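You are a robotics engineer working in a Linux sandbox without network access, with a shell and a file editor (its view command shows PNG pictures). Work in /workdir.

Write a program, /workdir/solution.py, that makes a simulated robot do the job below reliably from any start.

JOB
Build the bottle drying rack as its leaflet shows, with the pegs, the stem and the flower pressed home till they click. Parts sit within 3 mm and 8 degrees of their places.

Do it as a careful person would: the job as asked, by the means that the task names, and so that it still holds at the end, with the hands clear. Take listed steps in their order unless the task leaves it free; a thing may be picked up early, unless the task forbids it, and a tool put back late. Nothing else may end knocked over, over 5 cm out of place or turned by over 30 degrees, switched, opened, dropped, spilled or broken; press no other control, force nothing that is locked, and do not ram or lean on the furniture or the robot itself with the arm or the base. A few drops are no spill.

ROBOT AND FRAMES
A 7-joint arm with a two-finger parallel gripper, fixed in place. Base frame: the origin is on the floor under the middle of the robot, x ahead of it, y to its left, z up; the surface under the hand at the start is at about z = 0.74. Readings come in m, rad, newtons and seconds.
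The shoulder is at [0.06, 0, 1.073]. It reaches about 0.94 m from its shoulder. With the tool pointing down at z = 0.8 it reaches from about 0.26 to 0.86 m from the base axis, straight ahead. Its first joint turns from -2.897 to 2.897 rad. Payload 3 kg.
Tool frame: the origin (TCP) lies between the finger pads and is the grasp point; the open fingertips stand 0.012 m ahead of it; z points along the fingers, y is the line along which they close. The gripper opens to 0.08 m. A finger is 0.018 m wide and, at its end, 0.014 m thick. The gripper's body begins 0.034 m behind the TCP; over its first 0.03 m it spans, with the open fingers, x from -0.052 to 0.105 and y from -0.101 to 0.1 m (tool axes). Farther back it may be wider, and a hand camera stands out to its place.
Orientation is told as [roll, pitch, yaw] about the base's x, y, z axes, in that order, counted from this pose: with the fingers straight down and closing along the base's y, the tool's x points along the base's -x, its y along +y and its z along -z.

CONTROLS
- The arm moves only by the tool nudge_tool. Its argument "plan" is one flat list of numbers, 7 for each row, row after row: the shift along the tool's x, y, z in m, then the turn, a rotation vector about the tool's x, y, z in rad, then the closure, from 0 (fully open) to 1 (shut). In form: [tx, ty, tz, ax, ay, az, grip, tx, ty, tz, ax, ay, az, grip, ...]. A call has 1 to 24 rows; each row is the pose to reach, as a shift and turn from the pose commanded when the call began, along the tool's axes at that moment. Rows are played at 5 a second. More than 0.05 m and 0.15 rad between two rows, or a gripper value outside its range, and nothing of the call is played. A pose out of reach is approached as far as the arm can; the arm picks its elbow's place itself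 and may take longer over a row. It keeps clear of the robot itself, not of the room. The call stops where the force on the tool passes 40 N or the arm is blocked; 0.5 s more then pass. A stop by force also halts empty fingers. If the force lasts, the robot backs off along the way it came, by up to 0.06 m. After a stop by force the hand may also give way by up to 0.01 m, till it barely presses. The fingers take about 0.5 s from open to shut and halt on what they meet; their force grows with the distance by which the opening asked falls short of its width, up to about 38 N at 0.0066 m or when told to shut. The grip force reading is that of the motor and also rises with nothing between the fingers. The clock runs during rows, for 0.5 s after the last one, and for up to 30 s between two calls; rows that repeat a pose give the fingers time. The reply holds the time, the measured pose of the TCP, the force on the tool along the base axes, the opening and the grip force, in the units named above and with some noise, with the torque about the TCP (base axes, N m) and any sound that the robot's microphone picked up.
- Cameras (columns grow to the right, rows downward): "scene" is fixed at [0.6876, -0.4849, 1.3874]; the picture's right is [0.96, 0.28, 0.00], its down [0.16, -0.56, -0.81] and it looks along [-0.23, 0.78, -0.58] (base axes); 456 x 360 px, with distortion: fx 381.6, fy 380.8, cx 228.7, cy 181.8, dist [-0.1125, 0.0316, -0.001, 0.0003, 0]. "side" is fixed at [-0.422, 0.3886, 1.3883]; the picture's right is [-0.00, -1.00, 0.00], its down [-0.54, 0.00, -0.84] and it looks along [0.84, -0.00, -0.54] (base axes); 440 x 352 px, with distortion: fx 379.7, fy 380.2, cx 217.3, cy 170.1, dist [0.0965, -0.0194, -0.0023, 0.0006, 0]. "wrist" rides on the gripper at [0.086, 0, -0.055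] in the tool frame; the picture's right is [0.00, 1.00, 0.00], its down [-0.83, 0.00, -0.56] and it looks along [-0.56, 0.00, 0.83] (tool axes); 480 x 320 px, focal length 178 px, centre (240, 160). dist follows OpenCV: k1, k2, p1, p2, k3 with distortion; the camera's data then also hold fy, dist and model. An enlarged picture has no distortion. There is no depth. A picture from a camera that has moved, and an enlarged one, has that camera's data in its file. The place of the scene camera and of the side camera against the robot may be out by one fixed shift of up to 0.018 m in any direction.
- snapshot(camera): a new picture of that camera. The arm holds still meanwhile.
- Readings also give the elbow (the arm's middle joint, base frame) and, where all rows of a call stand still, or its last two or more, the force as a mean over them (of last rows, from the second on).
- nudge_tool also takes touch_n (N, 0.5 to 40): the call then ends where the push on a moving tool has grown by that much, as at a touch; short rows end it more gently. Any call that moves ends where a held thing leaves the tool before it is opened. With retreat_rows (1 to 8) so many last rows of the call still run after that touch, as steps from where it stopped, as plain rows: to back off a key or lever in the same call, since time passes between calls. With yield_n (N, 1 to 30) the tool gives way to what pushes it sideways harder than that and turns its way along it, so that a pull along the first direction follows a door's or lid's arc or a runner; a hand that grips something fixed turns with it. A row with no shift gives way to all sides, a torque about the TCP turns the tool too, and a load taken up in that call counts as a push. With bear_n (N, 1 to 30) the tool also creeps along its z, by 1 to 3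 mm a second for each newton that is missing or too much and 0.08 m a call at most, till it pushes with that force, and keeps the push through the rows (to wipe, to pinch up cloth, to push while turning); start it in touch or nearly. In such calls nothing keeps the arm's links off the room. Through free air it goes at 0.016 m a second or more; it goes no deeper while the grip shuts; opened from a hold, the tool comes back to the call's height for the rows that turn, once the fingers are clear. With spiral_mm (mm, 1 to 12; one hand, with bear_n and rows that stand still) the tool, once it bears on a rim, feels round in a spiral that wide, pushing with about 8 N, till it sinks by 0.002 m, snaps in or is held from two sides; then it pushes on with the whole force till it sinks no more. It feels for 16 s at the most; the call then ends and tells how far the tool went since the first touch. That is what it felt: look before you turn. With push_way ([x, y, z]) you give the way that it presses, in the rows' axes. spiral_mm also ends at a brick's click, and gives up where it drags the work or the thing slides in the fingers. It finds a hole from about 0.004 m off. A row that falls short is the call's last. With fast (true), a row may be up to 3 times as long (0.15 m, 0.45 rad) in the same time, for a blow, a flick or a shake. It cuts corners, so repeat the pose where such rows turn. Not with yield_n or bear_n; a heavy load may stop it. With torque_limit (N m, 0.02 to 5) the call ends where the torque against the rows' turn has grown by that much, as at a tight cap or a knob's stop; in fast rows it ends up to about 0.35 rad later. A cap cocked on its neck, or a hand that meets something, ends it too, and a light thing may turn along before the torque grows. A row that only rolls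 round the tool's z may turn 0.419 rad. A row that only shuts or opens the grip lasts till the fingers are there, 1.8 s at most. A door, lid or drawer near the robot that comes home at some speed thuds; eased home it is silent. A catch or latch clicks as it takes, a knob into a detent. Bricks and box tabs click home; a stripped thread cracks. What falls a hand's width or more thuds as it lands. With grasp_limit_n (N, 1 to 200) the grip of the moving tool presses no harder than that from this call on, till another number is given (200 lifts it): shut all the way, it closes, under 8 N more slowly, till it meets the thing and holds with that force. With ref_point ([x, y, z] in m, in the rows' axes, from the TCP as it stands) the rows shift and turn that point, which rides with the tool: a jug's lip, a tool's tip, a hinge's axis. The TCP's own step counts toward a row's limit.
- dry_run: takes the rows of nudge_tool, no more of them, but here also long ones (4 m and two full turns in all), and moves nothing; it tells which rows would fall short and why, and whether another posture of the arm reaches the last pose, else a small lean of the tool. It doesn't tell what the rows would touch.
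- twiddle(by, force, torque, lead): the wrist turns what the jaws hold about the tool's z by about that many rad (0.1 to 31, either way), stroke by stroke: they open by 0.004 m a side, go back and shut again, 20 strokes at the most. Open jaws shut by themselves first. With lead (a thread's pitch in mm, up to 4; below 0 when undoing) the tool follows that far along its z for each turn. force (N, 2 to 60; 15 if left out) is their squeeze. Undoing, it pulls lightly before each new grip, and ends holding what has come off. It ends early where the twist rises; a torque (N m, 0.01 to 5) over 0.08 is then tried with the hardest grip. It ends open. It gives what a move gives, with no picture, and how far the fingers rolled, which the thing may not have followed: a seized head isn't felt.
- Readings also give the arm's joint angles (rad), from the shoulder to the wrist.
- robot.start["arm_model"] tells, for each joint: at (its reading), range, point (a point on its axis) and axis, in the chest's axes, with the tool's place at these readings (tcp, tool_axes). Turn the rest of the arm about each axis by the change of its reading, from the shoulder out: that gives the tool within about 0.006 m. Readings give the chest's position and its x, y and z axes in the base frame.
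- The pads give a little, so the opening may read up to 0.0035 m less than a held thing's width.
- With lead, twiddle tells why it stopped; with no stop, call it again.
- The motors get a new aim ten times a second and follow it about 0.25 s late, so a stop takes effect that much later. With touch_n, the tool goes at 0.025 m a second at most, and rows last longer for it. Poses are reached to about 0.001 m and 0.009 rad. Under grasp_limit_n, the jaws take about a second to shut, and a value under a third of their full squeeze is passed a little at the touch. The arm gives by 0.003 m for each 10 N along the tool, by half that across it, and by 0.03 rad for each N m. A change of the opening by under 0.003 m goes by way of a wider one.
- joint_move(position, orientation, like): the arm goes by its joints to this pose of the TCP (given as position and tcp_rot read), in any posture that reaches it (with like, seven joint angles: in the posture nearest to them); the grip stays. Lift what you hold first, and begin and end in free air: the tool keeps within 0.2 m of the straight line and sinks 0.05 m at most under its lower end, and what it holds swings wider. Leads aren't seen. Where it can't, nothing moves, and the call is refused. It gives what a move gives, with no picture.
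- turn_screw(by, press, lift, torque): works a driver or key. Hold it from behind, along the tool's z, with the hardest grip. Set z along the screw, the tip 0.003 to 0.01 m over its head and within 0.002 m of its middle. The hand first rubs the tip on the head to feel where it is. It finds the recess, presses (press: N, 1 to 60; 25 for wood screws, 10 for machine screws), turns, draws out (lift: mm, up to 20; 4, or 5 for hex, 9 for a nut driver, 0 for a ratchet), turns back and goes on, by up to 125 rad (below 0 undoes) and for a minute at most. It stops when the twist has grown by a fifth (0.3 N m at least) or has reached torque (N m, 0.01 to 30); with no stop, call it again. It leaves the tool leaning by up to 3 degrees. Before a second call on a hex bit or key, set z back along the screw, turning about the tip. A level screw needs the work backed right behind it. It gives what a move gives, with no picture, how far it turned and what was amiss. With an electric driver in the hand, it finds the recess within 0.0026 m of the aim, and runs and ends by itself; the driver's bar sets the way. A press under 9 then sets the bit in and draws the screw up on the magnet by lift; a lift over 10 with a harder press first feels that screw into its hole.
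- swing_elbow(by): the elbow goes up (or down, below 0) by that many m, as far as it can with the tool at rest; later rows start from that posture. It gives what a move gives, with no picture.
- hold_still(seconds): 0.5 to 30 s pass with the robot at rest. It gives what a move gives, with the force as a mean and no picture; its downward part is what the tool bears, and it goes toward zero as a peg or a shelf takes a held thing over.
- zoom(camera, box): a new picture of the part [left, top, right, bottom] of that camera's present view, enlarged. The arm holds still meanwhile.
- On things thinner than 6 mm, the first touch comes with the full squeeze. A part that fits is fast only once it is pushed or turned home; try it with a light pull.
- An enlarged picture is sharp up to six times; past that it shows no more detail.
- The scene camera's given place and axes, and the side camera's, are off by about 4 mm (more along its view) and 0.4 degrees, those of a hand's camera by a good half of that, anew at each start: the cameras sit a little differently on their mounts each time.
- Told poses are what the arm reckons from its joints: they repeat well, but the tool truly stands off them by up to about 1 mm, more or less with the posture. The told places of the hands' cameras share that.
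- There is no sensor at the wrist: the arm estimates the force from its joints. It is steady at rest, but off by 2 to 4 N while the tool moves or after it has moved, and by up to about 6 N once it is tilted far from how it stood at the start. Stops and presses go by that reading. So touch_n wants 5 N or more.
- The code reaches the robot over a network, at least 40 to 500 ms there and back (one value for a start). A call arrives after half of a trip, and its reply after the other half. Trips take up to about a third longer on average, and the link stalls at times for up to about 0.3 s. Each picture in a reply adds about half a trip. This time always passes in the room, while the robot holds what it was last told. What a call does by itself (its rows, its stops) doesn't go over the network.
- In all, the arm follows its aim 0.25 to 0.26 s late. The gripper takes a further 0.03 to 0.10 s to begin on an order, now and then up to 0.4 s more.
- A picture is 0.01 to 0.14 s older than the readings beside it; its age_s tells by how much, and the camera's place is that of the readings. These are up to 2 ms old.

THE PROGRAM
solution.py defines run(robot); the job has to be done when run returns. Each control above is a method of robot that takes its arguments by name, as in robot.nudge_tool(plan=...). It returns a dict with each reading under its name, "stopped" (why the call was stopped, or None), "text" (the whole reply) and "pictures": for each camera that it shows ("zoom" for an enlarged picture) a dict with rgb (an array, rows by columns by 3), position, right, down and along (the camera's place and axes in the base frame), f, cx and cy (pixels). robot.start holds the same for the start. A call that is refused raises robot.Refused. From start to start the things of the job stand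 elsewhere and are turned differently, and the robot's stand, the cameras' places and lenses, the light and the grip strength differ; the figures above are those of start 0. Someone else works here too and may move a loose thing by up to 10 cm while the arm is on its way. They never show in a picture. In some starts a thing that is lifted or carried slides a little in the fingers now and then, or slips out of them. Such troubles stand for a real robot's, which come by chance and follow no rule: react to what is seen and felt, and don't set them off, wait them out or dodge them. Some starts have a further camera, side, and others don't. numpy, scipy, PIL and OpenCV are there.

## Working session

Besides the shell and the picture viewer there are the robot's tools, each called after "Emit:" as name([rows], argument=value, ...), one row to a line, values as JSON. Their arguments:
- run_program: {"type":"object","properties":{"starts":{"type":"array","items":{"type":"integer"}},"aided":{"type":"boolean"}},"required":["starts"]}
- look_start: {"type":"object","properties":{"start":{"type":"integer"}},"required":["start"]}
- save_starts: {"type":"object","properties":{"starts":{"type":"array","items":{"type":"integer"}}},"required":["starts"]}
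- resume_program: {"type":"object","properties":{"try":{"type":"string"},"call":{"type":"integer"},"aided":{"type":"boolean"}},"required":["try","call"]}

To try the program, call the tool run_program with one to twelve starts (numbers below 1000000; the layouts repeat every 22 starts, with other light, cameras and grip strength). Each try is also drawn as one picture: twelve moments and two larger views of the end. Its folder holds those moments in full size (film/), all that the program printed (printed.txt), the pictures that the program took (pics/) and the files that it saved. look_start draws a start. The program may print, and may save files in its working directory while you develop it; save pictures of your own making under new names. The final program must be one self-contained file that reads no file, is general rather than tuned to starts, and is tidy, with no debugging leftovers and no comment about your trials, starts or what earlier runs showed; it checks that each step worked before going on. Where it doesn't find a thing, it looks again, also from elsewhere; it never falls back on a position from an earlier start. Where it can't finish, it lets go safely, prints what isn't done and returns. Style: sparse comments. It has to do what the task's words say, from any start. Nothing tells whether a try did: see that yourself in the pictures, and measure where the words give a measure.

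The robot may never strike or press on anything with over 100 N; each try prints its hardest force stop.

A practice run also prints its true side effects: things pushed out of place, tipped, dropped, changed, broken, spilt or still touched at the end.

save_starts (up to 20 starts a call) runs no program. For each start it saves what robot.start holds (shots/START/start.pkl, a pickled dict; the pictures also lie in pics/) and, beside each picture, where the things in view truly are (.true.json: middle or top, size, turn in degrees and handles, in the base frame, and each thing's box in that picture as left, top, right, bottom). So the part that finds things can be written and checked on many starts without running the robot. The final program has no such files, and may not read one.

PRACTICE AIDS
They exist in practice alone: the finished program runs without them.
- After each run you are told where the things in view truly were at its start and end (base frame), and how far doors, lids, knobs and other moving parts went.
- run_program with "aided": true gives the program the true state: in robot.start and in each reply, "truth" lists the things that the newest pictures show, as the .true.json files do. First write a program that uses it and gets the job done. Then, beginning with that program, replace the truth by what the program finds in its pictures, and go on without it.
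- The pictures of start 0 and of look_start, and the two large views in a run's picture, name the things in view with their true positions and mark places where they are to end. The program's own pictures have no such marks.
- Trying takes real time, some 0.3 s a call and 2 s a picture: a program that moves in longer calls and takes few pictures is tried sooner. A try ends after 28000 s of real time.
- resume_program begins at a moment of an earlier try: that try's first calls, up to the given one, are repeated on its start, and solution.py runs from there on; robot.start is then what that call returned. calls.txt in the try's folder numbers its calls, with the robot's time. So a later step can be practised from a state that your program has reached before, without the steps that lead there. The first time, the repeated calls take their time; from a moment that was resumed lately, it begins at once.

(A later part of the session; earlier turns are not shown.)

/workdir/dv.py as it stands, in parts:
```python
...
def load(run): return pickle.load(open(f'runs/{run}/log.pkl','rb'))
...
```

```bash
cd /workdir && cat src/e_plan.py src/f_task.py src/z_dev.py build.sh
```

```text
# ---------------------------------------------------------------- planning

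class Grasp:
    """The tool's pose in a part's frame, the part's width there, and the opening to come with."""

    def __init__(self, shape, point, yaw, pitch, width, slack, cost=0.):
        self.local = pointing_down(point, yaw, pitch)
        self.width, self.opening = width, min(width + 2 * slack, WIDEST)
        own = apply(inv(self.local), shape.skin)
        self.fits = (box_distance(hand_boxes(self.opening), own).min() > 0.001
                     and box_distance(hand_boxes(width + 0.006), own).min() > -0.0005)
        self.cost = cost + 0.6 * pitch ** 2


def grasps(shape):
    heights, yaws, width, slack = {
        HOOP: ([0.073], [TURN / 4], 0.008, 0.009),
        POT: ([0.066], [0], 0.054, 0.012),
        SHORT: ([0.065], [0], 0.0124, 0.009),
        TALL: ([0.11], [0], 0.0124, 0.009),
        STEM: ([0.174], [0], 0.0116, 0.009),
        WIDE: ([0.027, 0.03], [0, 0.2, -0.2], 0.025, 0.005),
        SLEEVE: ([0.034], [0], 0.021, 0.008),
        NARROW: ([0.027, 0.03], [0, 0.2, -0.2], 0.025, 0.005),
        FLOWER: ([0.016], [TURN / 4, -TURN / 4], 0.04, 0.009)}[shape]
    pitches = np.array([0, 0.17, -0.17, 0.35, -0.35, 0.55, -0.55])
    options = [Grasp(shape, UP * height, yaw, pitch, width, slack, 0.05 * (i + bool(j and shape is not FLOWER)))
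               for i, height in enumerate(heights) for j, yaw in enumerate(yaws) for pitch in pitches]
    return sorted((grasp for grasp in options if grasp.fits), key=lambda grasp: grasp.cost)


def room(tool, opening, points):
    """The gap between the hand and the points or the table; the fingers need less of it."""
    boxes = hand_boxes(opening)
    q = apply(inv(tool), points)
    q = q[(q[:, 2] < 0.04) & (abs(q[:, :2]) < 0.15).all(1)]
    lowest = [apply(tool, corners(block))[:, 2].min() - TABLE for block in boxes]
    return min(2.5 * box_distance(boxes[:6], q).min(initial=min(lowest[:6])),
               box_distance(boxes[6:], q).min(initial=min(lowest[6:])))


class Site:
    """The surroundings of a place where the hand has to work while it sees a target."""

    def __init__(self, scene, target, but=()):
        self.target = target
        self.points = near(scene.points(but), target[0], 0.26)
        self.doubt = near(scene.doubt, target[0], 0.2)
        self.screens = near(scene.points(but, base=False), target[0], 0.16)

    def cost(self, tool, opening, lift):
        wrist, reach = abs(posture(tool)[1]), max(stretch(tool), stretch(raised(tool, 0.12)))
        if wrist > 2.65 or reach > 0.705 or tool[2, 2] > -0.5:
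            return np.inf
        gap = room(tool, opening, self.points)
        if gap < 0.001:
            return np.inf
        eye = (raised(tool, lift) @ MOUNT)[:3, 3]
        blind = np.mean([Rod(eye, point, 0.004).distance(self.screens).min(initial=1) < 0 for point in self.target])
        walls = (box_distance(hand_boxes(opening), apply(inv(tool), self.doubt)) < 0.018).sum()
        return (np.exp(-gap / 0.008) + 0.3 * blind + 0.5 * walls / (walls + 5) + 0.001 * walls
                + 0.1 * ramp(wrist, 2.2, 2.65) + 0.2 * ramp(reach, 0.68, 0.705)
                + 0.01 * abs(posture(tool)[1] + TURN / 8))


def picking(thing, site, grasp):
    """The best of the part's equal turns to take it in, as (cost, pose)."""
    turns = thing.shape.turns(TURN) if thing.shape.fold == 1 else symmetries(thing.shape)
    return min(((site.cost(T @ grasp.local, grasp.opening, 0.04), T) for T in (thing.pose @ spin(a) for a in turns)),
               key=lambda option: option[0])


def symmetries(shape):
    count = shape.fold or 24
    return np.arange(count) * TURN / count


def fall(seat, held):
    """How far above its seat a part has to be let go, so that the stem stays clear of the hand."""
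    stem = Rod(-UP * 0.05, UP * (seat.depth - 0.004), 0.006)
    axis = np.linspace(stem.a, stem.b, 40)
    for height in np.arange(0, seat.depth - 0.012, 0.002) if seat.on_stem else []:
        if box_distance(hand_boxes(0.03)[6:], apply(held, axis - UP * height)).min() > stem.radius + 0.003:
            return height
    return max(seat.depth - 0.012, 0) * seat.on_stem


def placing(scene, seat, held, opening):
    """The best turn to put a part in its seat in, as (cost, pose in the base's frame)."""
    home = scene.base @ seat.local
    rim = circle(np.arange(6) * TURN / 6) * 0.008 + UP * seat.depth
    site = Site(scene, apply(home, rim))
    if seat.on_stem:
        axis = norm(apply(inv(home), site.points)[:, :2], axis=1) < 0.01
        site.points = site.points[~axis]
        site.screens = site.screens[norm(apply(inv(home), site.screens)[:, :2], axis=1) > 0.01]
    height = fall(seat, held)
    options = [(site.cost(raised(home @ spin(a), height) @ inv(held), opening, seat.depth + 0.012 - height), a)
               for a in symmetries(seat.shape)]
    cost, turn = min(options)
    return cost, seat.local @ spin(turn)


def choose(scene, seat):
    """The loose part and the grasp that suit the seat best, as (thing, its pose, grasp)."""
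    best, choice = np.inf, None
    things = [thing for thing in scene.loose if thing.shape is seat.shape]
    sites = [Site(scene, apply(thing.pose, np.outer([0.5, 0.2, 0.9], UP * seat.shape.height)), [thing])
             for thing in things]
    for grasp in grasps(seat.shape):
        if grasp.cost >= best:
            break
        later = grasp.cost + placing(scene, seat, inv(grasp.local), grasp.width + 0.01)[0]
        for thing, site in zip(things, sites):
            if later < best:
                cost, T = picking(thing, site, grasp)
                if later + cost < best:
                    best, choice = later + cost, (thing, T, grasp)
    if choice is None:
        raise Setback(f'no {seat.shape.name} is within reach')
    return choice


def headroom(scene, start, goal, opening, load):
    """The least height at which the hand and its load get from over the start to over the goal."""
    points = np.r_[scene.points(), scene.doubt]
    boxes = hand_boxes(opening) + ([] if load is None else [np.array([load.min(0), load.max(0)])])
    height = max(start[2, 3], goal[2, 3])
    for tool in [start] + line(start, goal, 0.02):
        around = near(points, tool[:3, 3], 0.26)
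        while height < Scene.HIGH:
            q = apply(inv(raised(tool, height - tool[2, 3])), around)
            if box_distance(boxes, q).min(initial=1) > 0.016:
                break
            height += 0.008
    return height


# ---------------------------------------------------------------- task

class Builder:
    def __init__(self, robot):
        self.arm = Arm(robot)
        self.scene = Scene(self.arm)
        self.held = None

    def travel(self, goal, least=0.):
        """Goes over everything to a pose above the goal."""
        arm = self.arm
        load = self.held and self.held.skin
        height = headroom(self.scene, arm.aim, raised(goal, least), arm.width, load)
        if height > arm.aim[2, 3] + 0.002:
            arm.lift(height - arm.aim[2, 3], 0.025)
        arm.move(raised(goal, height - goal[2, 3]), 0.03)

    def fetch(self, seat):
        arm, scene, shape = self.arm, self.scene, seat.shape
        thing, T, grasp = choose(scene, seat)
        thing.pose = T
        arm.opening = grasp.opening
        self.travel(T @ grasp.local, 0.1)
        views = [arm.look()]
        scene.check(views[0], thing.middle)
        blockers = near(scene.points([thing]), thing.middle, 0.2)
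        spread = [0.003, 0.003, 0.0015, 0.03, 0.03, 0.1 * bool(shape.fold)]
        T, quality = fit(shape, thing.pose, views, spread, 0.005, blockers)
        if quality < 0.35:
            raise Setback(f'the {shape.name} is not where it was')
        arm.move(raised(T @ grasp.local, 0.036), 0.02)
        views.append(arm.look(thing.skin))
        if fit(shape, T, views[1:], spread, 0.003, blockers)[1] < 0.35:
            raise Setback(f'the {shape.name} is not where it was')
        thing.pose = fit(shape, T, views, spread, 0.003, blockers)[0]
        goal = thing.pose @ grasp.local
        arm.move(raised(goal, 0.034))
        if arm.lower(0.034, 10, 0.004):
            raise Setback(f'the hand met something at the {shape.name}')
        arm.grip(0)
        note('width', arm.width)
        if abs(arm.width + 0.001 - grasp.width) > 0.0035:
            raise Setback(f'the grasp missed the {shape.name}')
        local = inv(arm.tool) @ thing.pose
        offset = apply(local, grasp.local[:3, 3])
        self.held, self.grasp = Thing(shape, shift(-Y * offset[1]) @ local), grasp
        scene.loose.remove(thing)
        arm.lift(0.03, 0.01)

    def see_held(self, view, blockers):
        held, tool = self.held, self.arm.tool
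        spread = np.array([0.001, 0.001, 0.001, 0.02, 0.02, 0.02 * bool(held.shape.fold)])
        T, quality = fit(held.shape, tool @ held.pose, [view], spread, 0.003, blockers, tool)
        if quality < 0.3:
            raise Setback(f'the {held.shape.name} is not in the hand as it should be')
        held.pose = inv(tool) @ T

    def see_base(self, view, at, reach):
        scene = self.scene
        blockers = np.r_[near(scene.points(base=False), at, 0.3), apply(self.arm.tool, self.held.skin)]
        spread = np.array([0.6, 0.6, 0.1, 0.6, 0.6, 3]) * reach
        base, quality = fit(BASE, scene.base, [view], spread, reach, blockers, shift(at))
        if quality < 0.35:
            raise Setback('the base is not where it was')
        scene.base = base

    def install(self, seat):
        arm, scene, held = self.arm, self.scene, self.held
        cost, local = placing(scene, seat, held.pose, self.grasp.width + 0.01)
        note('placing cost %.2f' % cost)

        def tool_at(height):
            return raised(scene.base @ local, height) @ inv(held.pose)

        def mouth():
            return apply(scene.base @ local, UP * seat.depth)

        self.travel(tool_at(seat.depth), 0.04)
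        view = arm.look()
        scene.check(view, mouth())
        self.see_base(view, mouth(), 0.004)
        self.see_held(view, ())
        arm.move(tool_at(seat.depth + 0.012), 0.015)
        for attempt in range(4):
            region = np.r_[apply(arm.tool, held.skin), mouth() + circle(np.arange(8) * TURN / 8) * 0.045]
            view = arm.look(region)
            self.see_base(view, mouth(), 0.002)
            self.see_held(view, near(scene.points(base=False), mouth(), 0.15))
            arm.move(tool_at(seat.depth + 0.004))
            stop = fall(seat, held.pose)
            arm.clicked = False
            touched = arm.lower(seat.depth + 0.004 - stop + 0.002 * (stop == 0), 8)
            height = (arm.tool @ held.pose)[2, 3] - (scene.base @ local)[2, 3]
            note('lowered', touched, round(height, 4), 'of', seat.depth, 'stop', stop, arm.clicked, arm.reading['ft_force'])
            if height < (stop + 0.003 if stop else seat.depth - 0.004):
                break
            arm.lift(0.008, 0.004)
        else:
            raise Setback(f'the {seat.shape.name} does not go in')
        for _ in range(4):
            if arm.clicked or not seat.clicks:
                break
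            arm.lower(0.004, 15, 0.001)
            note('pressed', arm.clicked, arm.reading['ft_force'], (arm.tool @ held.pose)[2, 3] - (scene.base @ local)[2, 3])
        if arm.push > 6:
            arm.lift((arm.push - 3) / 3000)
        arm.grip(self.grasp.width + 0.01)
        self.held = None
        seat.filled = True
        arm.lift(0.045, 0.015)

    def build(self):
        self.scene.begin()
        for seat in self.scene.seats:
            for attempt in range(3):
                try:
                    self.fetch(seat)
                    self.install(seat)
                    break
                except Setback as setback:
                    note('SETBACK', setback)
                    if self.held:
                        self.arm.look()
                        self.arm.robot.zoom(camera='scene', box=[100, 60, 380, 300])
                        raise
                    self.arm.grip(self.arm.width + 0.02)
                    self.scene.survey()
            else:
                return


def note(*words):
    print('   ', *words)


def run(robot):
    Builder(robot).build()


# ---- development logging (not part of the final program)
import pickle, time, os, traceback
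np.set_printoptions(precision=4, suppress=True, linewidth=200)
_run, _fit, _choose, _headroom = run, fit, choose, headroom
LOG, FITS, SPENT = [], [], {}


class Spy:
    def __init__(self, robot):
        self.robot, self.start, self.Refused = robot, robot.start, robot.Refused
        LOG.append(('start', {}, robot.start))

    def __getattr__(self, name):
        def call(**k):
            t0 = time.time()
            r = getattr(self.robot, name)(**k)
            SPENT[name] = SPENT.get(name, 0) + time.time() - t0
            LOG.append((name, k, r))
            if r.get('stopped') or r.get('heard'):
                print('      #%d t=%s' % (len(LOG) - 1, r.get('t')), name, (r.get('stopped') or '')[:70], '| heard', r.get('heard'), r.get('position'), r.get('ft_force'), r.get('grip_width'))
            return r
        return call


def overlay(view, shape, T, T0, text):
    z = 2
    im = cv2.resize(np.uint8(view.rgb[..., ::-1] * (.75 + .25 * view.clear[..., None])), None, fx=z, fy=z, interpolation=cv2.INTER_CUBIC)
    P = shape.outline(apply(inv(T), view.frame[:3, 3]))[0]
    for u in view.project(apply(T, P))[0]:
        if abs(u).max() < 3000:
            cv2.circle(im, tuple(np.round((u + .5) * z - .5).astype(int).tolist()), 1, (255, 0, 0), -1)
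    cv2.putText(im, text, (5, 20), 0, .7, (0, 0, 255), 2)
    return im


def fit(shape, T, views, spread, reach, blockers=(), pivot=None):
    T2, q = _fit(shape, T, views, spread, reach, blockers, pivot)
    if len(views) < 5:
        at = T[:3, 3] if pivot is None or shape is not BASE else pivot[:3, 3]
        D = T2 @ inv(T); R = views[-1].tool[:3, :3]
        n = len(FITS); FITS.append(0)
        print('      #%d fit%03d %s q %.2f d(tool) %s mm rot %s deg z %.4f' % (len(LOG) - 1, n, shape.name, q, np.round(R.T @ (apply(D, at) - at) * 1e3, 1), np.round(np.degrees(R.T @ rotvec(D[:3, :3])), 1), T2[2, 3]))
        os.makedirs('fits', exist_ok=True)
        cv2.imwrite('fits/%03d.jpg' % n, overlay(views[-1], shape, T2, T, '%03d %s %.2f' % (n, shape.name, q)), [1, 80])
    return T2, q


def choose(scene, seat):
    t0 = time.time()
    thing, T, grasp = _choose(scene, seat)
    tool = T @ grasp.local
    print('#%d' % (len(LOG) - 1), seat.shape.name, 'at', T[:3, 3], 'lean %.0f' % np.degrees(lean(T)), 'wrist %.2f tilt %.2f stretch %.3f room %.4f' % (posture(tool)[1], norm(posture(tool)[0]), stretch(tool), room(tool, grasp.opening, scene.points([thing]))), '%.1fs' % (time.time() - t0))
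    return thing, T, grasp


def run(robot):
    t0 = time.time()
    try:
        _run(Spy(robot))
    except Exception:
        print(traceback.format_exc())
    finally:
        print('calls', len(LOG), 'real %.0f s' % (time.time() - t0), 'sim', [r['t'] for n, k, r in LOG if 't' in r][-1], {k: round(v) for k, v in SPENT.items()})
        pickle.dump(LOG, open('log.pkl', 'wb'))
#!/bin/bash
cd /workdir; cat src/[a-f]_*.py > core.py
if [ "$1" = final ]; then cp core.py solution.py; elif [ "$1" = dev ]; then cat core.py src/z_dev.py > solution.py; fi
```

```bash
cd /workdir && cat dv.py t_hoop.py tr.py show.sh mont.py; ls runs runs/016 runs/016/* | head -80
```

```text
import pickle,glob,numpy as np,cv2
from mont import mont
np.set_printoptions(precision=4,suppress=True,linewidth=200)
def survey(s):
    return pickle.load(open(sorted(glob.glob(f'runs/01[3-5]_start{s}/survey.pkl'))[-1],'rb'))
import core
from core import *
def sviews(s,cam):
    S=survey(s); return {k:[View(cam,p,T,w) for t,p,T,w in S['log'] if t==k] for k in('near','far','spin','tilt')},S['truth']
def draw(view,items,z=2):
    im=cv2.resize(np.uint8(view.rgb[...,::-1]*(.75+.25*view.clear[...,None])),None,fx=z,fy=z,interpolation=cv2.INTER_CUBIC)
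    for shape,T in items:
        P=shape.outline(apply(inv(T),view.frame[:3,3]))[0]
        for u in view.project(apply(T,P))[0]:
            if abs(u).max()<3000: cv2.circle(im,tuple(np.round((u+.5)*z-.5).astype(int).tolist()),1,(255,0,0),-1)
    return im
NAMES={'plate hoop':HOOP,'wide branch ring':WIDE,'narrow branch ring':NARROW,'spacer sleeve':SLEEVE,'spoon pot':POT,'short bottle peg':SHORT,'tall bottle peg':TALL,'drying rack base':BASE}
def cviews(s):
    cam=Camera(); cam.mount,cam.grey,B=pickle.load(open('calib.pkl','rb'))[s]
    V,truth=sviews(s,cam); return V['near']+V['far'],B,truth
def cmap(v):
    im=v.colours@np.array([[200,80,255],[0,200,0],[0,220,255],[255,255,255]],np.float32)+v.bare[...,None]*np.array([90,40,0])
    return np.uint8(np.clip(im,0,255))
def TT(r): return pose(Rotation.from_euler('xyz',r['tcp_rot']).as_matrix()@DOWN,r['position'])
def load(run): return pickle.load(open(f'runs/{run}/log.pkl','rb'))
def logviews(L,cam,only=None):
    out={}; last=L[0][2]
    for i,(n,k,r) in enumerate(L):
        if 'position' in r: last=r
        if n in('snapshot','zoom') and k['camera']=='wrist' and (only is None or i in only):
            out[i]=View(cam,list(r['pictures'].values())[0],TT(last),last['grip_width'])
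    return out
def tbase(L):
    b=[t for t in L[0][2]['truth'] if 'base' in t['name']][0]; return shift(np.r_[b['centre'][:2],.74])@spin(np.radians(b['yaw']))
def six(T): return np.r_[T[:3,3]*1e3,rotvec(T[:3,:3])*1e3].round(1)
from dv import *
import sys
for run in sys.argv[1:]:
    L=load(run); B=tbase(L); last={}
    print(run,[ (t['centre'],t['yaw']) for t in L[0][2]['truth'] if 'base' in t['name']])
    for i,(n,k,r) in enumerate(L):
        for t in r.get('truth',[]):
            if 'hoop' in t['name'] and 0.79<t['centre'][2]<0.7995:
                q=apply(inv(B),np.array(t['centre']))
                if abs(q[1]+.0485)<.01:
                    j=int(round((-q[0]-.0165)/.03)); e=(q[:2]-HOOP_SEATS[j])*1e3; key=(round(e[0]),t['tilt'])
                    if last.get(j)!=key: print('  ',i,'seat',j,e.round(1),'tilt',t['tilt'],t['foot_top_z'],t['size'],r.get('grip_width')); last[j]=key
import pickle,sys
L=pickle.load(open(f'/workdir/runs/{sys.argv[1]}/log.pkl','rb')); last={}
lo,hi=int(sys.argv[3]),int(sys.argv[4])
for i,(n,k,r) in enumerate(L):
    if lo<=i<=hi:
        T=[(t['centre'],t['yaw'],t['tilt']) for t in r.get('truth',[]) if sys.argv[2] in t['name']]
        print(i,n[:5],r.get('t'),r.get('position'),r.get('tcp_rot'),r.get('ft_force'),r.get('grip_width'),[t for t in T if str(t) not in last]); last={str(t) for t in T}
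#!/bin/bash
# compact view of a run's printout
grep -v ' fit[0-9]* ' runs/$1/printed.txt | sed 's/nudge_tool stopped in row/row/; s/the force on the tool changed by as much as was aske/touch/' | cut -c1-170 | grep -v '^  File\|^    ~\|^    [a-zA-Z_.]*(.*)$'
import sys, cv2, numpy as np
def mont(files, out, cols=3, scale=1.0, size=None, label=True):
    ims=[cv2.imread(f) if isinstance(f,str) else f for f in files]
    ims=[cv2.resize(i,None,fx=scale,fy=scale,interpolation=cv2.INTER_CUBIC) if scale!=1 else i for i in ims]
    if size: ims=[cv2.resize(i,None,fx=size/i.shape[1],fy=size/i.shape[1],interpolation=cv2.INTER_AREA if size<i.shape[1] else cv2.INTER_CUBIC) for i in ims]
    h=max(i.shape[0] for i in ims); w=max(i.shape[1] for i in ims)
    rows=(len(ims)+cols-1)//cols
    M=np.zeros((rows*h,cols*w,3),np.uint8)
    for k,i in enumerate(ims):
        r,c=divmod(k,cols); M[r*h:r*h+i.shape[0],c*w:c*w+i.shape[1]]=i
        if label and isinstance(files[k],str): cv2.putText(M,'/'.join(files[k].split('/')[-3:]).replace('pics/','')[-28:],(c*w+3,r*h+12),0,0.4,(0,255,255),1)
    cv2.imwrite(out,M)
if __name__=='__main__':
    mont(sys.argv[4:],sys.argv[1],int(sys.argv[2]),size=int(sys.argv[3]) or None)
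runs:
003_start1
004_start1
005_start1
007_start1
008_start1
009_start1
010_start1
011_start1
012_start1
013_start0
014_start1
014_start10
014_start11
014_start2
014_start3
014_start4
014_start5
014_start6
014_start7
014_start8
014_start9
015_start1
016_start1
016_start2
016_start4
016_start7ls: cannot access 'runs/016': No such file or directory
ls: cannot access 'runs/016/*': No such file or directory
```

View /workdir/start0/pics/000_scene.png

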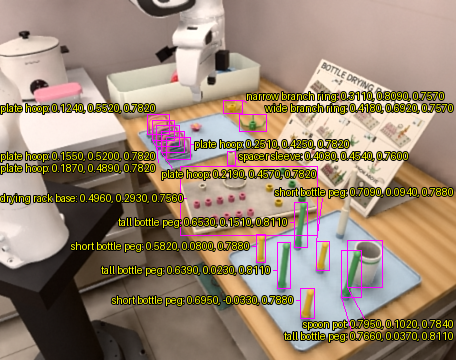

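```bash
cd /workdir && python3 t_hoop.py 015_start1 016_start1 016_start2 016_start4 016_start7; ls runs/016_start7; ./show.sh 016_start7 | head -60
```

```text
015_start1 [([0.547, -0.004, 0.756], -94.0)]
   63 seat 0 [ 1.9 -0.6] tilt 1 [0.759, 0.837] [0.008, 0.076, 0.077] 0.0067
   91 seat 1 [1.8 0.3] tilt 1 [0.759, 0.836] [0.008, 0.076, 0.077] 0.0067
   113 seat 2 [ 1.8 -0.8] tilt 1 [0.759, 0.837] [0.008, 0.076, 0.077] 0.0067
   141 seat 3 [ 1.7 -0.9] tilt 1 [0.759, 0.836] [0.008, 0.076, 0.077] 0.0067
   166 seat 4 [ 1.6 -1. ] tilt 1 [0.759, 0.836] [0.008, 0.076, 0.077] 0.0067
   167 seat 3 [1.6 0.1] tilt 2 [0.759, 0.836] [0.008, 0.076, 0.077] 0.0177
016_start1 [([0.547, -0.004, 0.756], -94.0)]
   53 seat 0 [1.8 0.4] tilt 1 [0.759, 0.837] [0.008, 0.076, 0.077] 0.0067
   71 seat 1 [1.8 0.3] tilt 0 [0.759, 0.836] [0.008, 0.076, 0.077] 0.0067
   89 seat 2 [1.7 0.2] tilt 0 [0.759, 0.836] [0.008, 0.076, 0.077] 0.0067
   107 seat 3 [1.6 0.1] tilt 1 [0.759, 0.836] [0.008, 0.076, 0.077] 0.0067
   125 seat 4 [ 1.6 -0. ] tilt 1 [0.759, 0.837] [0.008, 0.076, 0.077] 0.0067
   161 seat 4 [ 1.6 -0. ] tilt 2 [0.759, 0.836] [0.008, 0.076, 0.077] 0.0116
   161 seat 3 [1.6 0.1] tilt 2 [0.759, 0.836] [0.008, 0.076, 0.077] 0.0116
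   161 seat 2 [1.7 0.2] tilt 1 [0.759, 0.836] [0.008, 0.076, 0.077] 0.0116
   161 seat 1 [1.8 0.3] tilt 1 [0.759, 0.836] [0.008, 0.076, 0.077] 0.0116
016_start2 [([0.193, -0.504, 0.756], -42.0)]
016_start4 [([0.508, -0.161, 0.756], -86.0)]
   53 seat 0 [2.1 0.4] tilt 0 [0.759, 0.836] [0.008, 0.076, 0.077] 0.0065
   54 seat 0 [2.1 0.4] tilt 1 [0.759, 0.836] [0.008, 0.076, 0.077] 0.0175
   71 seat 1 [ 2.  -0.5] tilt 1 [0.759, 0.836] [0.008, 0.076, 0.077] 0.0065
   89 seat 2 [2.  0.6] tilt 0 [0.759, 0.836] [0.008, 0.076, 0.077] 0.0065
   90 seat 2 [3.  0.5] tilt 1 [0.759, 0.836] [0.008, 0.076, 0.077] 0.0186
   107 seat 3 [ 1.8 -0.3] tilt 1 [0.759, 0.838] [0.008, 0.076, 0.077] 0.0065
   108 seat 3 [-0.2 -0.2] tilt 4 [0.759, 0.836] [0.008, 0.076, 0.077] 0.0186
   109 seat 3 [-2.2 -0. ] tilt 8 [0.758, 0.836] [0.008, 0.076, 0.077] 0.0186
   129 seat 4 [ 1.8 -0.2] tilt 0 [0.759, 0.836] [0.008, 0.076, 0.077] 0.0067
   129 seat 3 [-2.2 -0. ] tilt 7 [0.758, 0.836] [0.008, 0.076, 0.077] 0.0067
   130 seat 4 [ 0.8 -0.2] tilt 2 [0.759, 0.836] [0.008, 0.076, 0.077] 0.0178
   130 seat 3 [5.9 0.4] tilt 8 [0.758, 0.836] [0.008, 0.076, 0.077] 0.0178
   188 seat 4 [ 0.8 -0.2] tilt 3 [0.759, 0.836] [0.008, 0.076, 0.077] 0.0116
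   188 seat 1 [3.  0.4] tilt 1 [0.759, 0.836] [0.008, 0.076, 0.077] 0.0116
016_start7 [([0.49, 0.403, 0.756], -125.0)]
   53 seat 0 [1.5 0.2] tilt 0 [0.759, 0.836] [0.008, 0.076, 0.077] 0.0066
   54 seat 0 [-1.3  0.7] tilt 4 [0.759, 0.836] [0.008, 0.076, 0.077] 0.0177
   55 seat 0 [-2.7  0.9] tilt 8 [0.758, 0.836] [0.008, 0.076, 0.077] 0.0177
   73 seat 1 [1.5 1.1] tilt 0 [0.759, 0.836] [0.008, 0.076, 0.077] 0.0066
   74 seat 1 [-0.7  0.8] tilt 3 [0.759, 0.836] [0.008, 0.076, 0.077] 0.0177
   74 seat 0 [5.9 0.8] tilt 8 [0.758, 0.836] [0.008, 0.076, 0.077] 0.0177
   93 seat 2 [2.1 1.3] tilt 0 [0.759, 0.837] [0.008, 0.076, 0.077] 0.0066
   94 seat 2 [-0.9  0.4] tilt 4 [0.759, 0.836] [0.008, 0.076, 0.077] 0.0177
   94 seat 1 [5.7 0.4] tilt 8 [0.758, 0.836] [0.008, 0.076, 0.077] 0.0177
   95 seat 2 [-2.3  0.6] tilt 8 [0.758, 0.836] [0.008, 0.076, 0.077] 0.0177
   113 seat 3 [1.3 1.7] tilt 0 [0.759, 0.836] [0.008, 0.076, 0.077] 0.0066
   114 seat 3 [0.5 1.1] tilt 1 [0.759, 0.836] [0.008, 0.076, 0.077] 0.0177
   114 seat 2 [5.7 1.4] tilt 8 [0.758, 0.836] [0.008, 0.076, 0.077] 0.0177
   133 seat 4 [1.1 1.3] tilt 0 [0.759, 0.837] [0.008, 0.076, 0.077] 0.0066
calls.txt
film
film.png
fits
log.pkl
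pics
printed.txt
solution.py
#38 hoop at [0.24  0.499 0.744] lean 3 wrist -1.22 tilt 0.05 stretch 0.439 room 0.0313 0.2s
    width 0.0066
    placing cost 0.02
    lowered False -0.0015 of 0.0132 stop 0.0 False [-1.0, 2.4, 1.7]
#55 hoop at [0.2079 0.5306 0.7438] lean 3 wrist -1.29 tilt 0.05 stretch 0.458 room 0.0312 0.1s
    width 0.0066
    placing cost 0.60
    lowered False -0.0013 of 0.0132 stop 0.0 False [0.3, 2.3, 1.3]
#75 hoop at [0.1755 0.5621 0.7436] lean 3 wrist -1.35 tilt 0.05 stretch 0.481 room 0.0321 0.1s
    width 0.0066
    placing cost 0.59
    lowered False -0.0016 of 0.0132 stop 0.0 False [-0.8, 1.8, 0.3]
#95 hoop at [0.1439 0.5934 0.7436] lean 2 wrist -1.41 tilt 0.04 stretch 0.507 room 0.0309 0.0s
    width 0.0066
    placing cost 0.59
    lowered False -0.0017 of 0.0132 stop 0.0 False [-1.2, 2.6, 2.8]
#115 hoop at [0.1113 0.6262 0.7436] lean 4 wrist -1.48 tilt 0.06 stretch 0.530 room 0.1039 0.0s
    width 0.0066
    placing cost 0.59
    lowered False -0.0016 of 0.0132 stop 0.0 False [-1.5, 1.4, 1.2]
    SETBACK no pot is within reach
    SETBACK no pot is within reach
    SETBACK no pot is within reach
calls 197 real 555 s sim 348.7 {'nudge_tool': 397, 'snapshot': 51, 'zoom': 15}
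```

```bash
cd /workdir && cat runs/016_start7/printed.txt | head -90 | cut -c1-190
```

```text
      #5 fit000 base q 0.64 d(tool) [3.2 0.4 0.8] mm rot [-0.5 -0.1  1.9] deg z 0.7398
      #5 fit001 base q 0.30 d(tool) [ 5.  -1.5  0.8] mm rot [-0.4  0.   1.8] deg z 0.7402
      #5 fit002 base q 0.30 d(tool) [-2.2 -4.1 -0.7] mm rot [ 0.6  0.  -3.2] deg z 0.7402
#38 hoop at [0.24  0.499 0.744] lean 3 wrist -1.22 tilt 0.05 stretch 0.439 room 0.0313 0.2s
      #40 fit003 hoop q 0.87 d(tool) [-1.1 -0.9  0.1] mm rot [ 0.3  0.2 -0.1] deg z 0.7438
      #42 fit004 hoop q 0.73 d(tool) [0.3 1.2 0.9] mm rot [-0.7 -0.3 -0.2] deg z 0.7430
      #42 fit005 hoop q 0.78 d(tool) [0.3 1.  0.3] mm rot [-0.5 -0.8  0. ] deg z 0.7435
    width 0.0066
    placing cost 0.02
      #49 fit006 base q 0.87 d(tool) [-0.1  0.   0.1] mm rot [0.  0.1 0. ] deg z 0.7399
      #49 fit007 hoop q 0.73 d(tool) [ 0.2 -1.8  0.3] mm rot [ 0.5  0.2 -0.9] deg z 0.8128
      #51 fit008 base q 0.87 d(tool) [ 0.1 -0.3 -0. ] mm rot [-0.1  0.  -0.1] deg z 0.7400
      #51 fit009 hoop q 0.76 d(tool) [ 0.7 -0.7  0.2] mm rot [0.2 0.4 1.5] deg z 0.7848
    lowered False -0.0015 of 0.0132 stop 0.0 False [-1.0, 2.4, 1.7]
#55 hoop at [0.2079 0.5306 0.7438] lean 3 wrist -1.29 tilt 0.05 stretch 0.458 room 0.0312 0.1s
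      #59 fit010 hoop q 0.87 d(tool) [-1.  -0.3  0.2] mm rot [-0.2 -0.2 -0.1] deg z 0.7436
      #61 fit011 hoop q 0.72 d(tool) [-0.1  0.9  0.9] mm rot [-0.3 -0.1 -0.2] deg z 0.7428
      #61 fit012 hoop q 0.76 d(tool) [ 0.2  0.5 -0.1] mm rot [-0.1 -0.2  0.2] deg z 0.7438
    width 0.0066
    placing cost 0.60
      #69 fit013 base q 0.85 d(tool) [ 0.2  0.1 -0.1] mm rot [ 0.  -0.   0.1] deg z 0.7401
      #69 fit014 hoop q 0.78 d(tool) [ 1.8 -2.6  0.4] mm rot [0.9 1.  0. ] deg z 0.8527
      #71 fit015 base q 0.84 d(tool) [-0.2 -0.1  0.1] mm rot [-0.   0.  -0.2] deg z 0.7400
      #71 fit016 hoop q 0.73 d(tool) [-0.3  0.3  0. ] mm rot [-0.1 -0.1  0.2] deg z 0.7850
    lowered False -0.0013 of 0.0132 stop 0.0 False [0.3, 2.3, 1.3]
#75 hoop at [0.1755 0.5621 0.7436] lean 3 wrist -1.35 tilt 0.05 stretch 0.481 room 0.0321 0.1s
      #79 fit017 hoop q 0.83 d(tool) [-1.4 -0.1  0.3] mm rot [-0.1  0.1  0.2] deg z 0.7433
      #81 fit018 hoop q 0.73 d(tool) [ 0.1 -0.1  0.8] mm rot [ 0.  -0.3  0.1] deg z 0.7425
      #81 fit019 hoop q 0.79 d(tool) [ 0.  -0.   1.1] mm rot [-0.  -0.4  0. ] deg z 0.7422
    width 0.0066
    placing cost 0.59
      #89 fit020 base q 0.85 d(tool) [ 0.1  0.1 -0.3] mm rot [ 0.1 -0.   0.2] deg z 0.7401
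      #89 fit021 hoop q 0.79 d(tool) [ 0.3 -2.5  0.2] mm rot [0.7 0.2 0.3] deg z 0.8531
      #91 fit022 base q 0.85 d(tool) [0.1 0.1 0.3] mm rot [-0.   0.  -0.2] deg z 0.7399
      #91 fit023 hoop q 0.74 d(tool) [ 0.7  0.1 -0.4] mm rot [-0.   0.3  0.3] deg z 0.7857
    lowered False -0.0016 of 0.0132 stop 0.0 False [-0.8, 1.8, 0.3]
#95 hoop at [0.1439 0.5934 0.7436] lean 2 wrist -1.41 tilt 0.04 stretch 0.507 room 0.0309 0.0s
      #99 fit024 hoop q 0.85 d(tool) [-1.5  0.2  0. ] mm rot [-0.6 -0.1  0.2] deg z 0.7436
      #101 fit025 hoop q 0.75 d(tool) [0.2 0.4 0.6] mm rot [-0.2 -0.6 -0. ] deg z 0.7430
      #101 fit026 hoop q 0.81 d(tool) [0.1 0.3 0.4] mm rot [-0.1 -1.1  0.1] deg z 0.7432
    width 0.0066
    placing cost 0.59
      #109 fit027 base q 0.84 d(tool) [ 0.2  0.  -0.3] mm rot [0.  0.  0.2] deg z 0.7402
      #109 fit028 hoop q 0.79 d(tool) [ 0.4 -2.3  0.2] mm rot [0.6 0.3 0.6] deg z 0.8527
      #111 fit029 base q 0.81 d(tool) [-0.2 -0.3  0.3] mm rot [ 0.   0.  -0.2] deg z 0.7399
      #111 fit030 hoop q 0.76 d(tool) [ 0.7 -0.3 -0.2] mm rot [0.  0.3 0.2] deg z 0.7859
    lowered False -0.0017 of 0.0132 stop 0.0 False [-1.2, 2.6, 2.8]
#115 hoop at [0.1113 0.6262 0.7436] lean 4 wrist -1.48 tilt 0.06 stretch 0.530 room 0.1039 0.0s
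      #119 fit031 hoop q 0.85 d(tool) [-0.7 -0.7  0.3] mm rot [ 0.5  0.7 -0.1] deg z 0.7433
      #121 fit032 hoop q 0.72 d(tool) [0.2 0.1 0.7] mm rot [-0.1 -0.6  0.2] deg z 0.7426
      #121 fit033 hoop q 0.79 d(tool) [0.2 0.1 0.8] mm rot [-0.1 -0.4  0.1] deg z 0.7425
    width 0.0066
    placing cost 0.59
      #129 fit034 base q 0.83 d(tool) [ 0.8  0.2 -0.2] mm rot [0.  0.  0.2] deg z 0.7401
      #129 fit035 hoop q 0.78 d(tool) [ 0.7 -2.4  0.1] mm rot [1.1 0.4 0.5] deg z 0.8531
      #131 fit036 base q 0.77 d(tool) [-0.8 -0.2  0.1] mm rot [ 0.   0.  -0.2] deg z 0.7399
      #131 fit037 hoop q 0.74 d(tool) [ 0.2 -0.6 -0.3] mm rot [-0.   0.1  0. ] deg z 0.7854
    lowered False -0.0016 of 0.0132 stop 0.0 False [-1.5, 1.4, 1.2]
    SETBACK no pot is within reach
    SETBACK no pot is within reach
    SETBACK no pot is within reach
calls 197 real 555 s sim 348.7 {'nudge_tool': 397, 'snapshot': 51, 'zoom': 15}
```

```bash
cd /workdir && python3 mont.py v/a1.png 2 800 runs/016_start7/fits/{004,009,016,023}.jpg; python3 - <<'E'
from dv import *
for run in ['016_start1','016_start7','016_start4']:
    L=load(run)
    print(run,[(t['centre'],t['yaw'],t['tilt'],t['foot_top_z']) for t in L[0][2]['truth'] if 'hoop' in t['name']])
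print(L[0][2]['truth'][0])
print(L[54][2]['text'])
E
```

```text
016_start1 [([0.422, 0.431, 0.782], -92.0, 3, [0.744, 0.821]), ([0.42, 0.387, 0.782], -92.0, 3, [0.744, 0.821]), ([0.418, 0.342, 0.782], -92.0, 3, [0.744, 0.821]), ([0.416, 0.297, 0.782], -92.0, 3, [0.744, 0.821]), ([0.414, 0.252, 0.782], -92.0, 3, [0.744, 0.821])]
016_start7 [([0.113, 0.623, 0.782], -45.0, 3, [0.744, 0.821]), ([0.145, 0.591, 0.782], -45.0, 3, [0.744, 0.821]), ([0.177, 0.559, 0.782], -45.0, 3, [0.744, 0.821]), ([0.209, 0.528, 0.782], -45.0, 3, [0.744, 0.821]), ([0.241, 0.496, 0.782], -45.0, 3, [0.744, 0.821])]
016_start4 [([0.371, 0.285, 0.782], -90.0, 3, [0.744, 0.821]), ([0.371, 0.24, 0.782], -90.0, 3, [0.744, 0.821]), ([0.371, 0.195, 0.782], -90.0, 3, [0.744, 0.821]), ([0.371, 0.15, 0.782], -90.0, 3, [0.744, 0.821]), ([0.37, 0.105, 0.782], -90.0, 3, [0.744, 0.821])]
{'name': 'drying rack base', 'centre': [0.508, -0.161, 0.756], 'size': [0.32, 0.2, 0.033], 'yaw': -86.0, 'tilt': 0, 'foot_top_z': [0.74, 0.773]}
t: 104.7
position: [0.4613, -0.15, 0.8284]
tcp_rot: [-0.038, -0.005, 0.059]
ft_force: [1.4, 1.4, 0.6]
mean force: [0.81, 1.02, 1.16]
wrist_torque: [-0.23, 0.11, 0.02]
grip_width: 0.0175
grip_force: 0.1
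joint angles: [0.161, 0.194, -0.468, 2.641, 0.171, 0.314, -0.522]
elbow: [0.197, -0.0149, 1.3689]
joints allow a turn about the tool's z of: [3.316, -3.316]
chest position: [0.0001, -0.0001, 1.0728]
chest axes: [[1.0, 0.0, 0.0], [0.0, 1.0, 0.0], [0.0, 0.0, 1.0]]
```

View /workdir/v/a1.png

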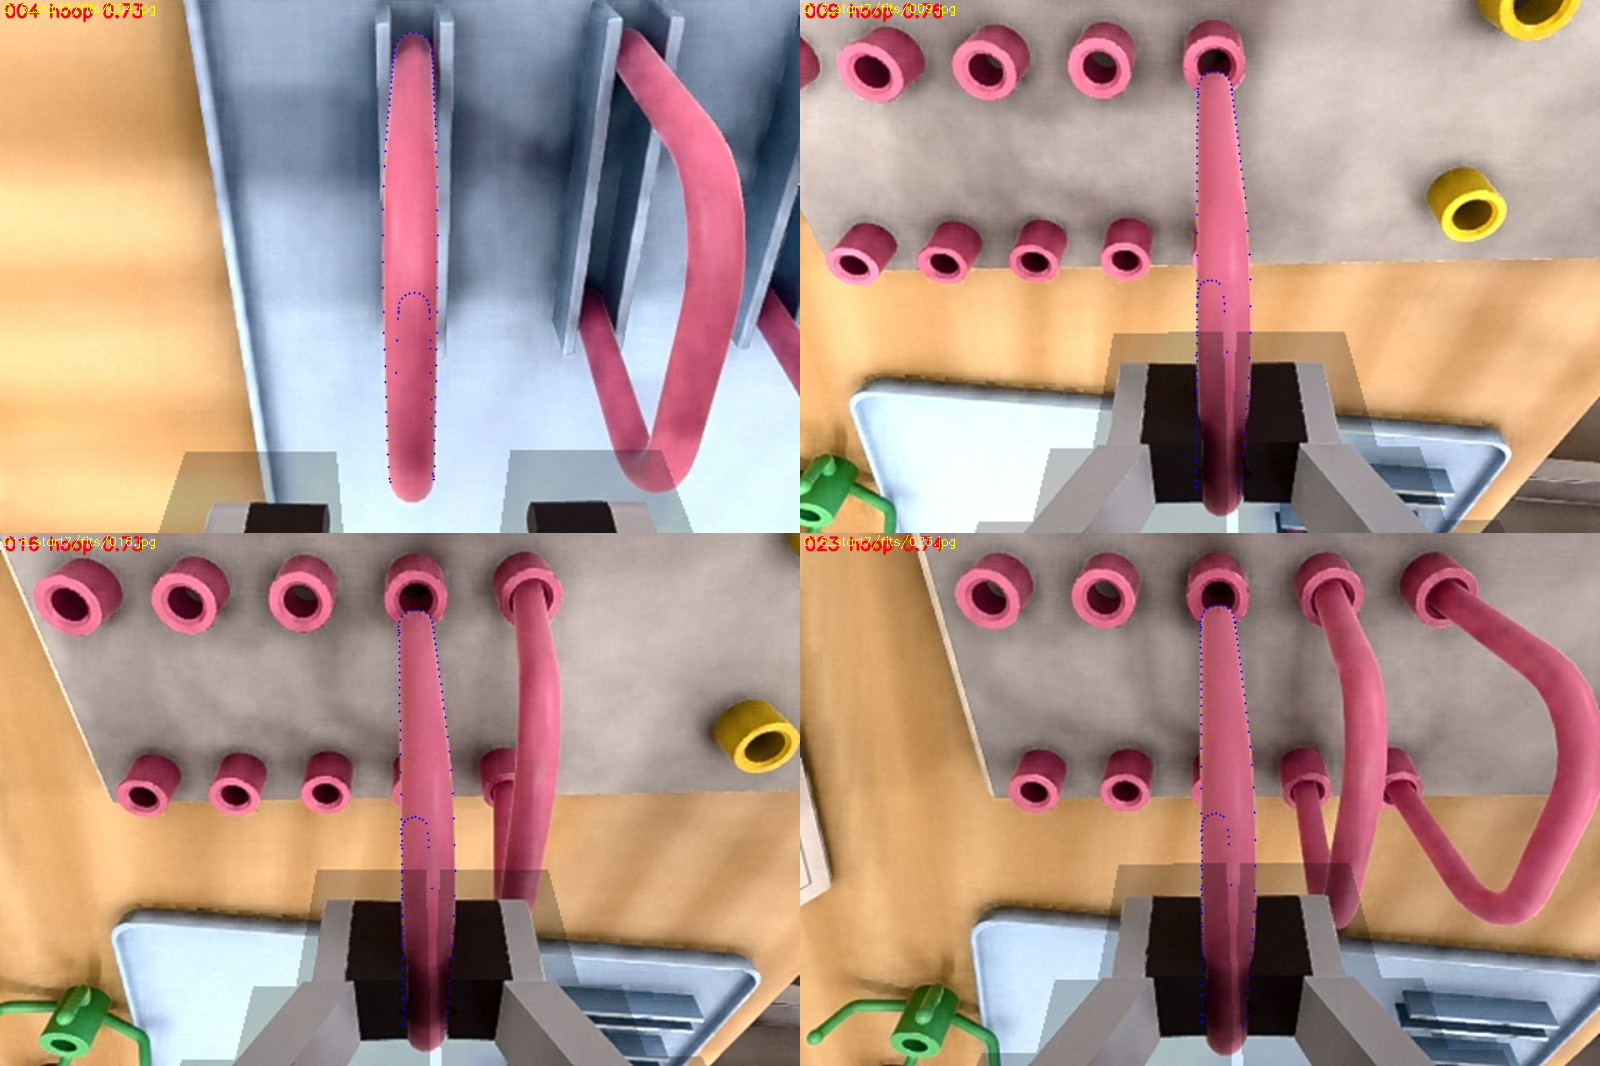

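```bash
cd /workdir && python3 tr.py 016_start2 hoop 42 60 | cut -c1-260; grep -n 'hoop' runs/016_start2/printed.txt | cut -c1-150 | head -20; echo; python3 tr.py 016_start4 'wide' 285 310 | cut -c1-260; tail -22 runs/016_start4/printed.txt | cut -c1-170
```

```text
42 snaps None None None None None [([0.446, -0.088, 0.782], -135.0, 3), ([0.414, -0.12, 0.782], -135.0, 3), ([0.383, -0.152, 0.782], -135.0, 3), ([0.351, -0.184, 0.782], -135.0, 3), ([0.319, -0.216, 0.782], -135.0, 3)]
43 nudge 96.6 [0.3219, -0.2097, 0.8506] [0.052, -0.009, -0.77] [-1.1, -0.8, 0.4] 0.0262 []
44 zoom None None None None None []
45 nudge 97.7 [0.3221, -0.2106, 0.8494] [0.052, -0.009, -0.77] [-2.6, 0.9, 0.2] 0.0262 []
46 nudge 100.1 [0.3215, -0.21, 0.815] [0.052, -0.009, -0.77] [-0.8, -2.1, -0.2] 0.0262 []
47 nudge 101.1 [0.3214, -0.2102, 0.8149] [0.05, -0.009, -0.772] [-1.3, -2.0, 0.0] 0.0065 [([0.321, -0.213, 0.782], -134.0, 3)]
48 nudge 102.5 [0.3222, -0.21, 0.8454] [0.051, -0.009, -0.77] [-1.3, -0.8, -1.1] 0.0065 [([0.322, -0.213, 0.813], -134.0, 3)]
49 nudge 103.6 [0.3218, -0.2104, 0.883] [0.051, -0.009, -0.77] [-0.3, -2.4, -0.8] 0.0065 [([0.322, -0.213, 0.85], -134.0, 3)]
50 nudge 107.6 [0.1576, -0.5249, 0.8826] [-0.003, 0.002, -2.284] [-0.2, -0.4, 0.0] 0.0065 [([0.154, -0.524, 0.85], 139.0, 6)]
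51 snaps None None None None None []
52 snaps None None None None None []
53 zoom None None None None None []
7:#40 hoop at [ 0.3205 -0.2161  0.744 ] lean 3 wrist -0.87 tilt 0.06 stretch 0.251 room 0.0314 0.1s
8:      #42 fit006 hoop q 0.83 d(tool) [-0.4 -0.2  0.6] mm rot [ 0.1 -0.2 -0.3] deg z 0.7434
9:      #44 fit007 hoop q 0.79 d(tool) [ 0.1  0.3 -0.1] mm rot [0.  0.3 0. ] deg z 0.7435
10:      #44 fit008 hoop q 0.80 d(tool) [0.  0.3 0. ] mm rot [0.  0.2 0.1] deg z 0.7434
14:      #51 fit010 hoop q 0.28 d(tool) [0.9 0.6 0.2] mm rot [-0.6  0.5 -1.1] deg z 0.8112
15:    SETBACK the hoop is not in the hand as it should be
31:<run_path>.Setback: the hoop is not in the hand as it should be

285 nudge 435.9 [0.5748, -0.4264, 0.9514] [0.005, -0.007, -0.578] [0.9, 0.6, -1.9] 0.0111 [([0.697, 0.184, 0.757], 0.0, 0)]
286 nudge 437.9 [0.5752, -0.4264, 1.0822] [0.005, -0.007, -0.578] [1.0, 0.8, -1.8] 0.0111 []
287 nudge 441.1 [0.5513, -0.0543, 1.0814] [-0.002, 0.005, -0.19] [1.6, -0.6, -1.7] 0.0111 []
288 snaps None None None None None []
289 nudge 443.8 [0.5527, -0.0521, 0.9566] [-0.005, -0.002, -0.19] [0.9, 0.1, -1.4] 0.0111 []
290 zoom None None None None None []
291 nudge 444.8 [0.5524, -0.052, 0.9495] [-0.007, -0.009, -0.192] [0.9, 1.1, -0.1] 0.0111 []
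292 nudge 447.2 [0.5507, -0.052, 0.9367] [-0.005, -0.008, -0.192] [-4.2, 1.3, 0.3] 0.0111 []
293 nudge 449.3 [0.5503, -0.052, 0.9366] [-0.005, -0.01, -0.192] [2.5, 0.4, -0.5] 0.0213 []
294 nudge 450.7 [0.5526, -0.0522, 0.9819] [-0.004, -0.01, -0.192] [0.8, 1.6, -0.8] 0.0213 []
295 nudge 455.7 [0.6954, 0.183, 0.9816] [0.012, -0.005, -1.368] [1.3, 0.1, -2.6] 0.0351 []
296 snaps None None None None None []
297 nudge 458.5 [0.6979, 0.1833, 0.8004] [0.007, 0.0, -1.367] [0.5, 0.3, 0.1] 0.0351 []
298 zoom None None None None None []
299 nudge 459.7 [0.6961, 0.1831, 0.7984] [0.005, 0.0, -1.366] [1.2, 0.3, -0.6] 0.0351 []
300 nudge 462.0 [0.6966, 0.1828, 0.7645] [0.005, 0.0, -1.366] [-1.1, -0.1, 1.6] 0.0351 [([0.696, 0.183, 0.758], 1.0, 7)]
301 nudge 463.0 [0.6966, 0.1828, 0.7646] [0.005, 0.0, -1.366] [-1.2, 0.4, 1.5] 0.0243 [([0.696, 0.184, 0.758], 12.0, 6)]
302 nudge 464.4 [0.6964, 0.183, 0.794] [0.005, 0.0, -1.365] [1.6, 1.2, -0.5] 0.0243 [([0.696, 0.184, 0.787], 12.0, 7)]
303 nudge 466.9 [0.696, 0.1825, 1.0136] [0.003, 0.0, -1.365] [1.3, 0.8, -1.7] 0.0243 [([0.696, 0.184, 1.007], 12.0, 7)]
304 nudge 472.3 [0.5518, -0.0536, 1.014] [0.0, 0.001, 0.272] [0.8, 1.4, 0.1] 0.0243 [([0.551, -0.054, 1.007], 105.0, 7)]
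305 snaps None None None None None [([0.551, -0.054, 1.008], 105.0, 7)]
306 nudge 473.6 [0.5506, -0.0538, 0.9864] [-0.002, -0.007, 0.288] [1.2, 0.1, -0.2] 0.0243 [([0.55, -0.054, 0.98], 106.0, 6)]
307 zoom None None None None None []
308 snaps None None None None None []
309 zoom None None None None None []
      #305 fit099 base q 0.72 d(tool) [ 0.3 -0.4 -0. ] mm rot [ 0.   0.  -0.1] deg z 0.7379
      #305 fit100 wide ring q 0.33 d(tool) [-0.7 -0.8  0.2] mm rot [0.1 0.5 0.8] deg z 0.9867
      #307 fit101 base q 0.00 d(tool) [-0. -0.  0.] mm rot [ 0. -0. -0.] deg z 0.7379
    SETBACK the base is not where it was
Traceback (most recent call last):
  File "solution.py", line 1191, in run
    _run(Spy(robot))
    ~~~~^^^^^^^^^^^^
  File "solution.py", line 1130, in run
    Builder(robot).build()
    ~~~~~~~~~~~~~~~~~~~~^^
  File "solution.py", line 1111, in build
    self.install(seat)
    ~~~~~~~~~~~~^^^^^^
  File "solution.py", line 1080, in install
    self.see_base(view, mouth(), 0.002)
    ~~~~~~~~~~~~~^^^^^^^^^^^^^^^^^^^^^^
  File "solution.py", line 1057, in see_base
    raise Setback('the base is not where it was')
<run_path>.Setback: the base is not where it was

calls 310 real 878 s sim 473.6 {'nudge_tool': 750, 'snapshot': 42, 'zoom': 35}
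```

```bash
cd /workdir && head -5 runs/016_start4/calls.txt | cut -c1-250; wc -l runs/016_start4/calls.txt; python3 - <<'E'
from dv import *
L=load('016_start1')
t=0
for i in range(36,58):
    n,k,r=L[i]
    print(i,n,len(k.get('plan',[]))//7,k.get('touch_n'),r.get('t'), round(r['t']-t,1) if 't' in r else '')
    t=r.get('t',t)
print(L[0][2]['arm_model'])
E
```

```text
1 1.2 s nudge_tool
2 2.7 s nudge_tool
3 2.8 s snapshot
4 4.7 s nudge_tool
5 4.8 s snapshot
309 runs/016_start4/calls.txt
36 zoom 0 None None 
37 nudge_tool 6 None 82.7 82.7
38 zoom 0 None None 
39 nudge_tool 15 None 103.5 20.8
40 snapshot 0 None None 
41 nudge_tool 7 None 106.7 3.2
42 zoom 0 None None 
43 nudge_tool 1 None 108.6 1.9
44 nudge_tool 9 10 111.4 2.8
45 nudge_tool 1 None 112.7 1.3
46 nudge_tool 4 None 114.5 1.8
47 nudge_tool 2 None 115.9 1.4
48 nudge_tool 12 None 119.2 3.3
49 snapshot 0 None None 
50 nudge_tool 2 None 121.5 2.3
51 zoom 0 None None 
52 nudge_tool 1 None 123.5 2.0
53 nudge_tool 10 8 126.4 2.9
54 nudge_tool 1 None 127.7 1.3
55 nudge_tool 4 None 129.5 1.8
56 nudge_tool 2 None 130.9 1.4
57 nudge_tool 14 None 134.7 3.8
{'at': [0.12654, -0.28815, -0.45466, 2.58937, -0.17, 0.81908, -0.19303], 'range': [[-2.86234, 2.86234], [-1.72788, 1.72788], [-2.86234, 2.86234], [0.10472, 3.03687], [-2.86234, 2.86234], [-0.57596, 3.12414], [-3.64774, 2.07694]], 'point': [[0.06, 0.0, 0.0], [0.06, 0.0, 0.0], [-0.0291, -0.0113, 0.303], [0.046, -0.0383, 0.324], [0.3732, -0.117, 0.1214], [0.3732, -0.117, 0.1214], [0.4596, -0.1339, 0.0145]], 'axis': [[0.0, 0.0, 1.0], [-0.1262, 0.992, 0.0], [-0.2818, -0.0359, 0.9588], [0.3043, 0.9444, 0.1248], [0.7173, -0.141, -0.6824], [0.1939, 0.981, 0.0011], [0.0009, 0.0009, -1.0]], 'slides': [False, False, False, False, False, False, False], 'tcp': [0.4597, -0.1338, -0.0855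], 'tool_axes': [[-1.0, 0.0022, -0.0009], [0.0022, 1.0, 0.0009], [0.0009, 0.0009, -1.0]]}
```

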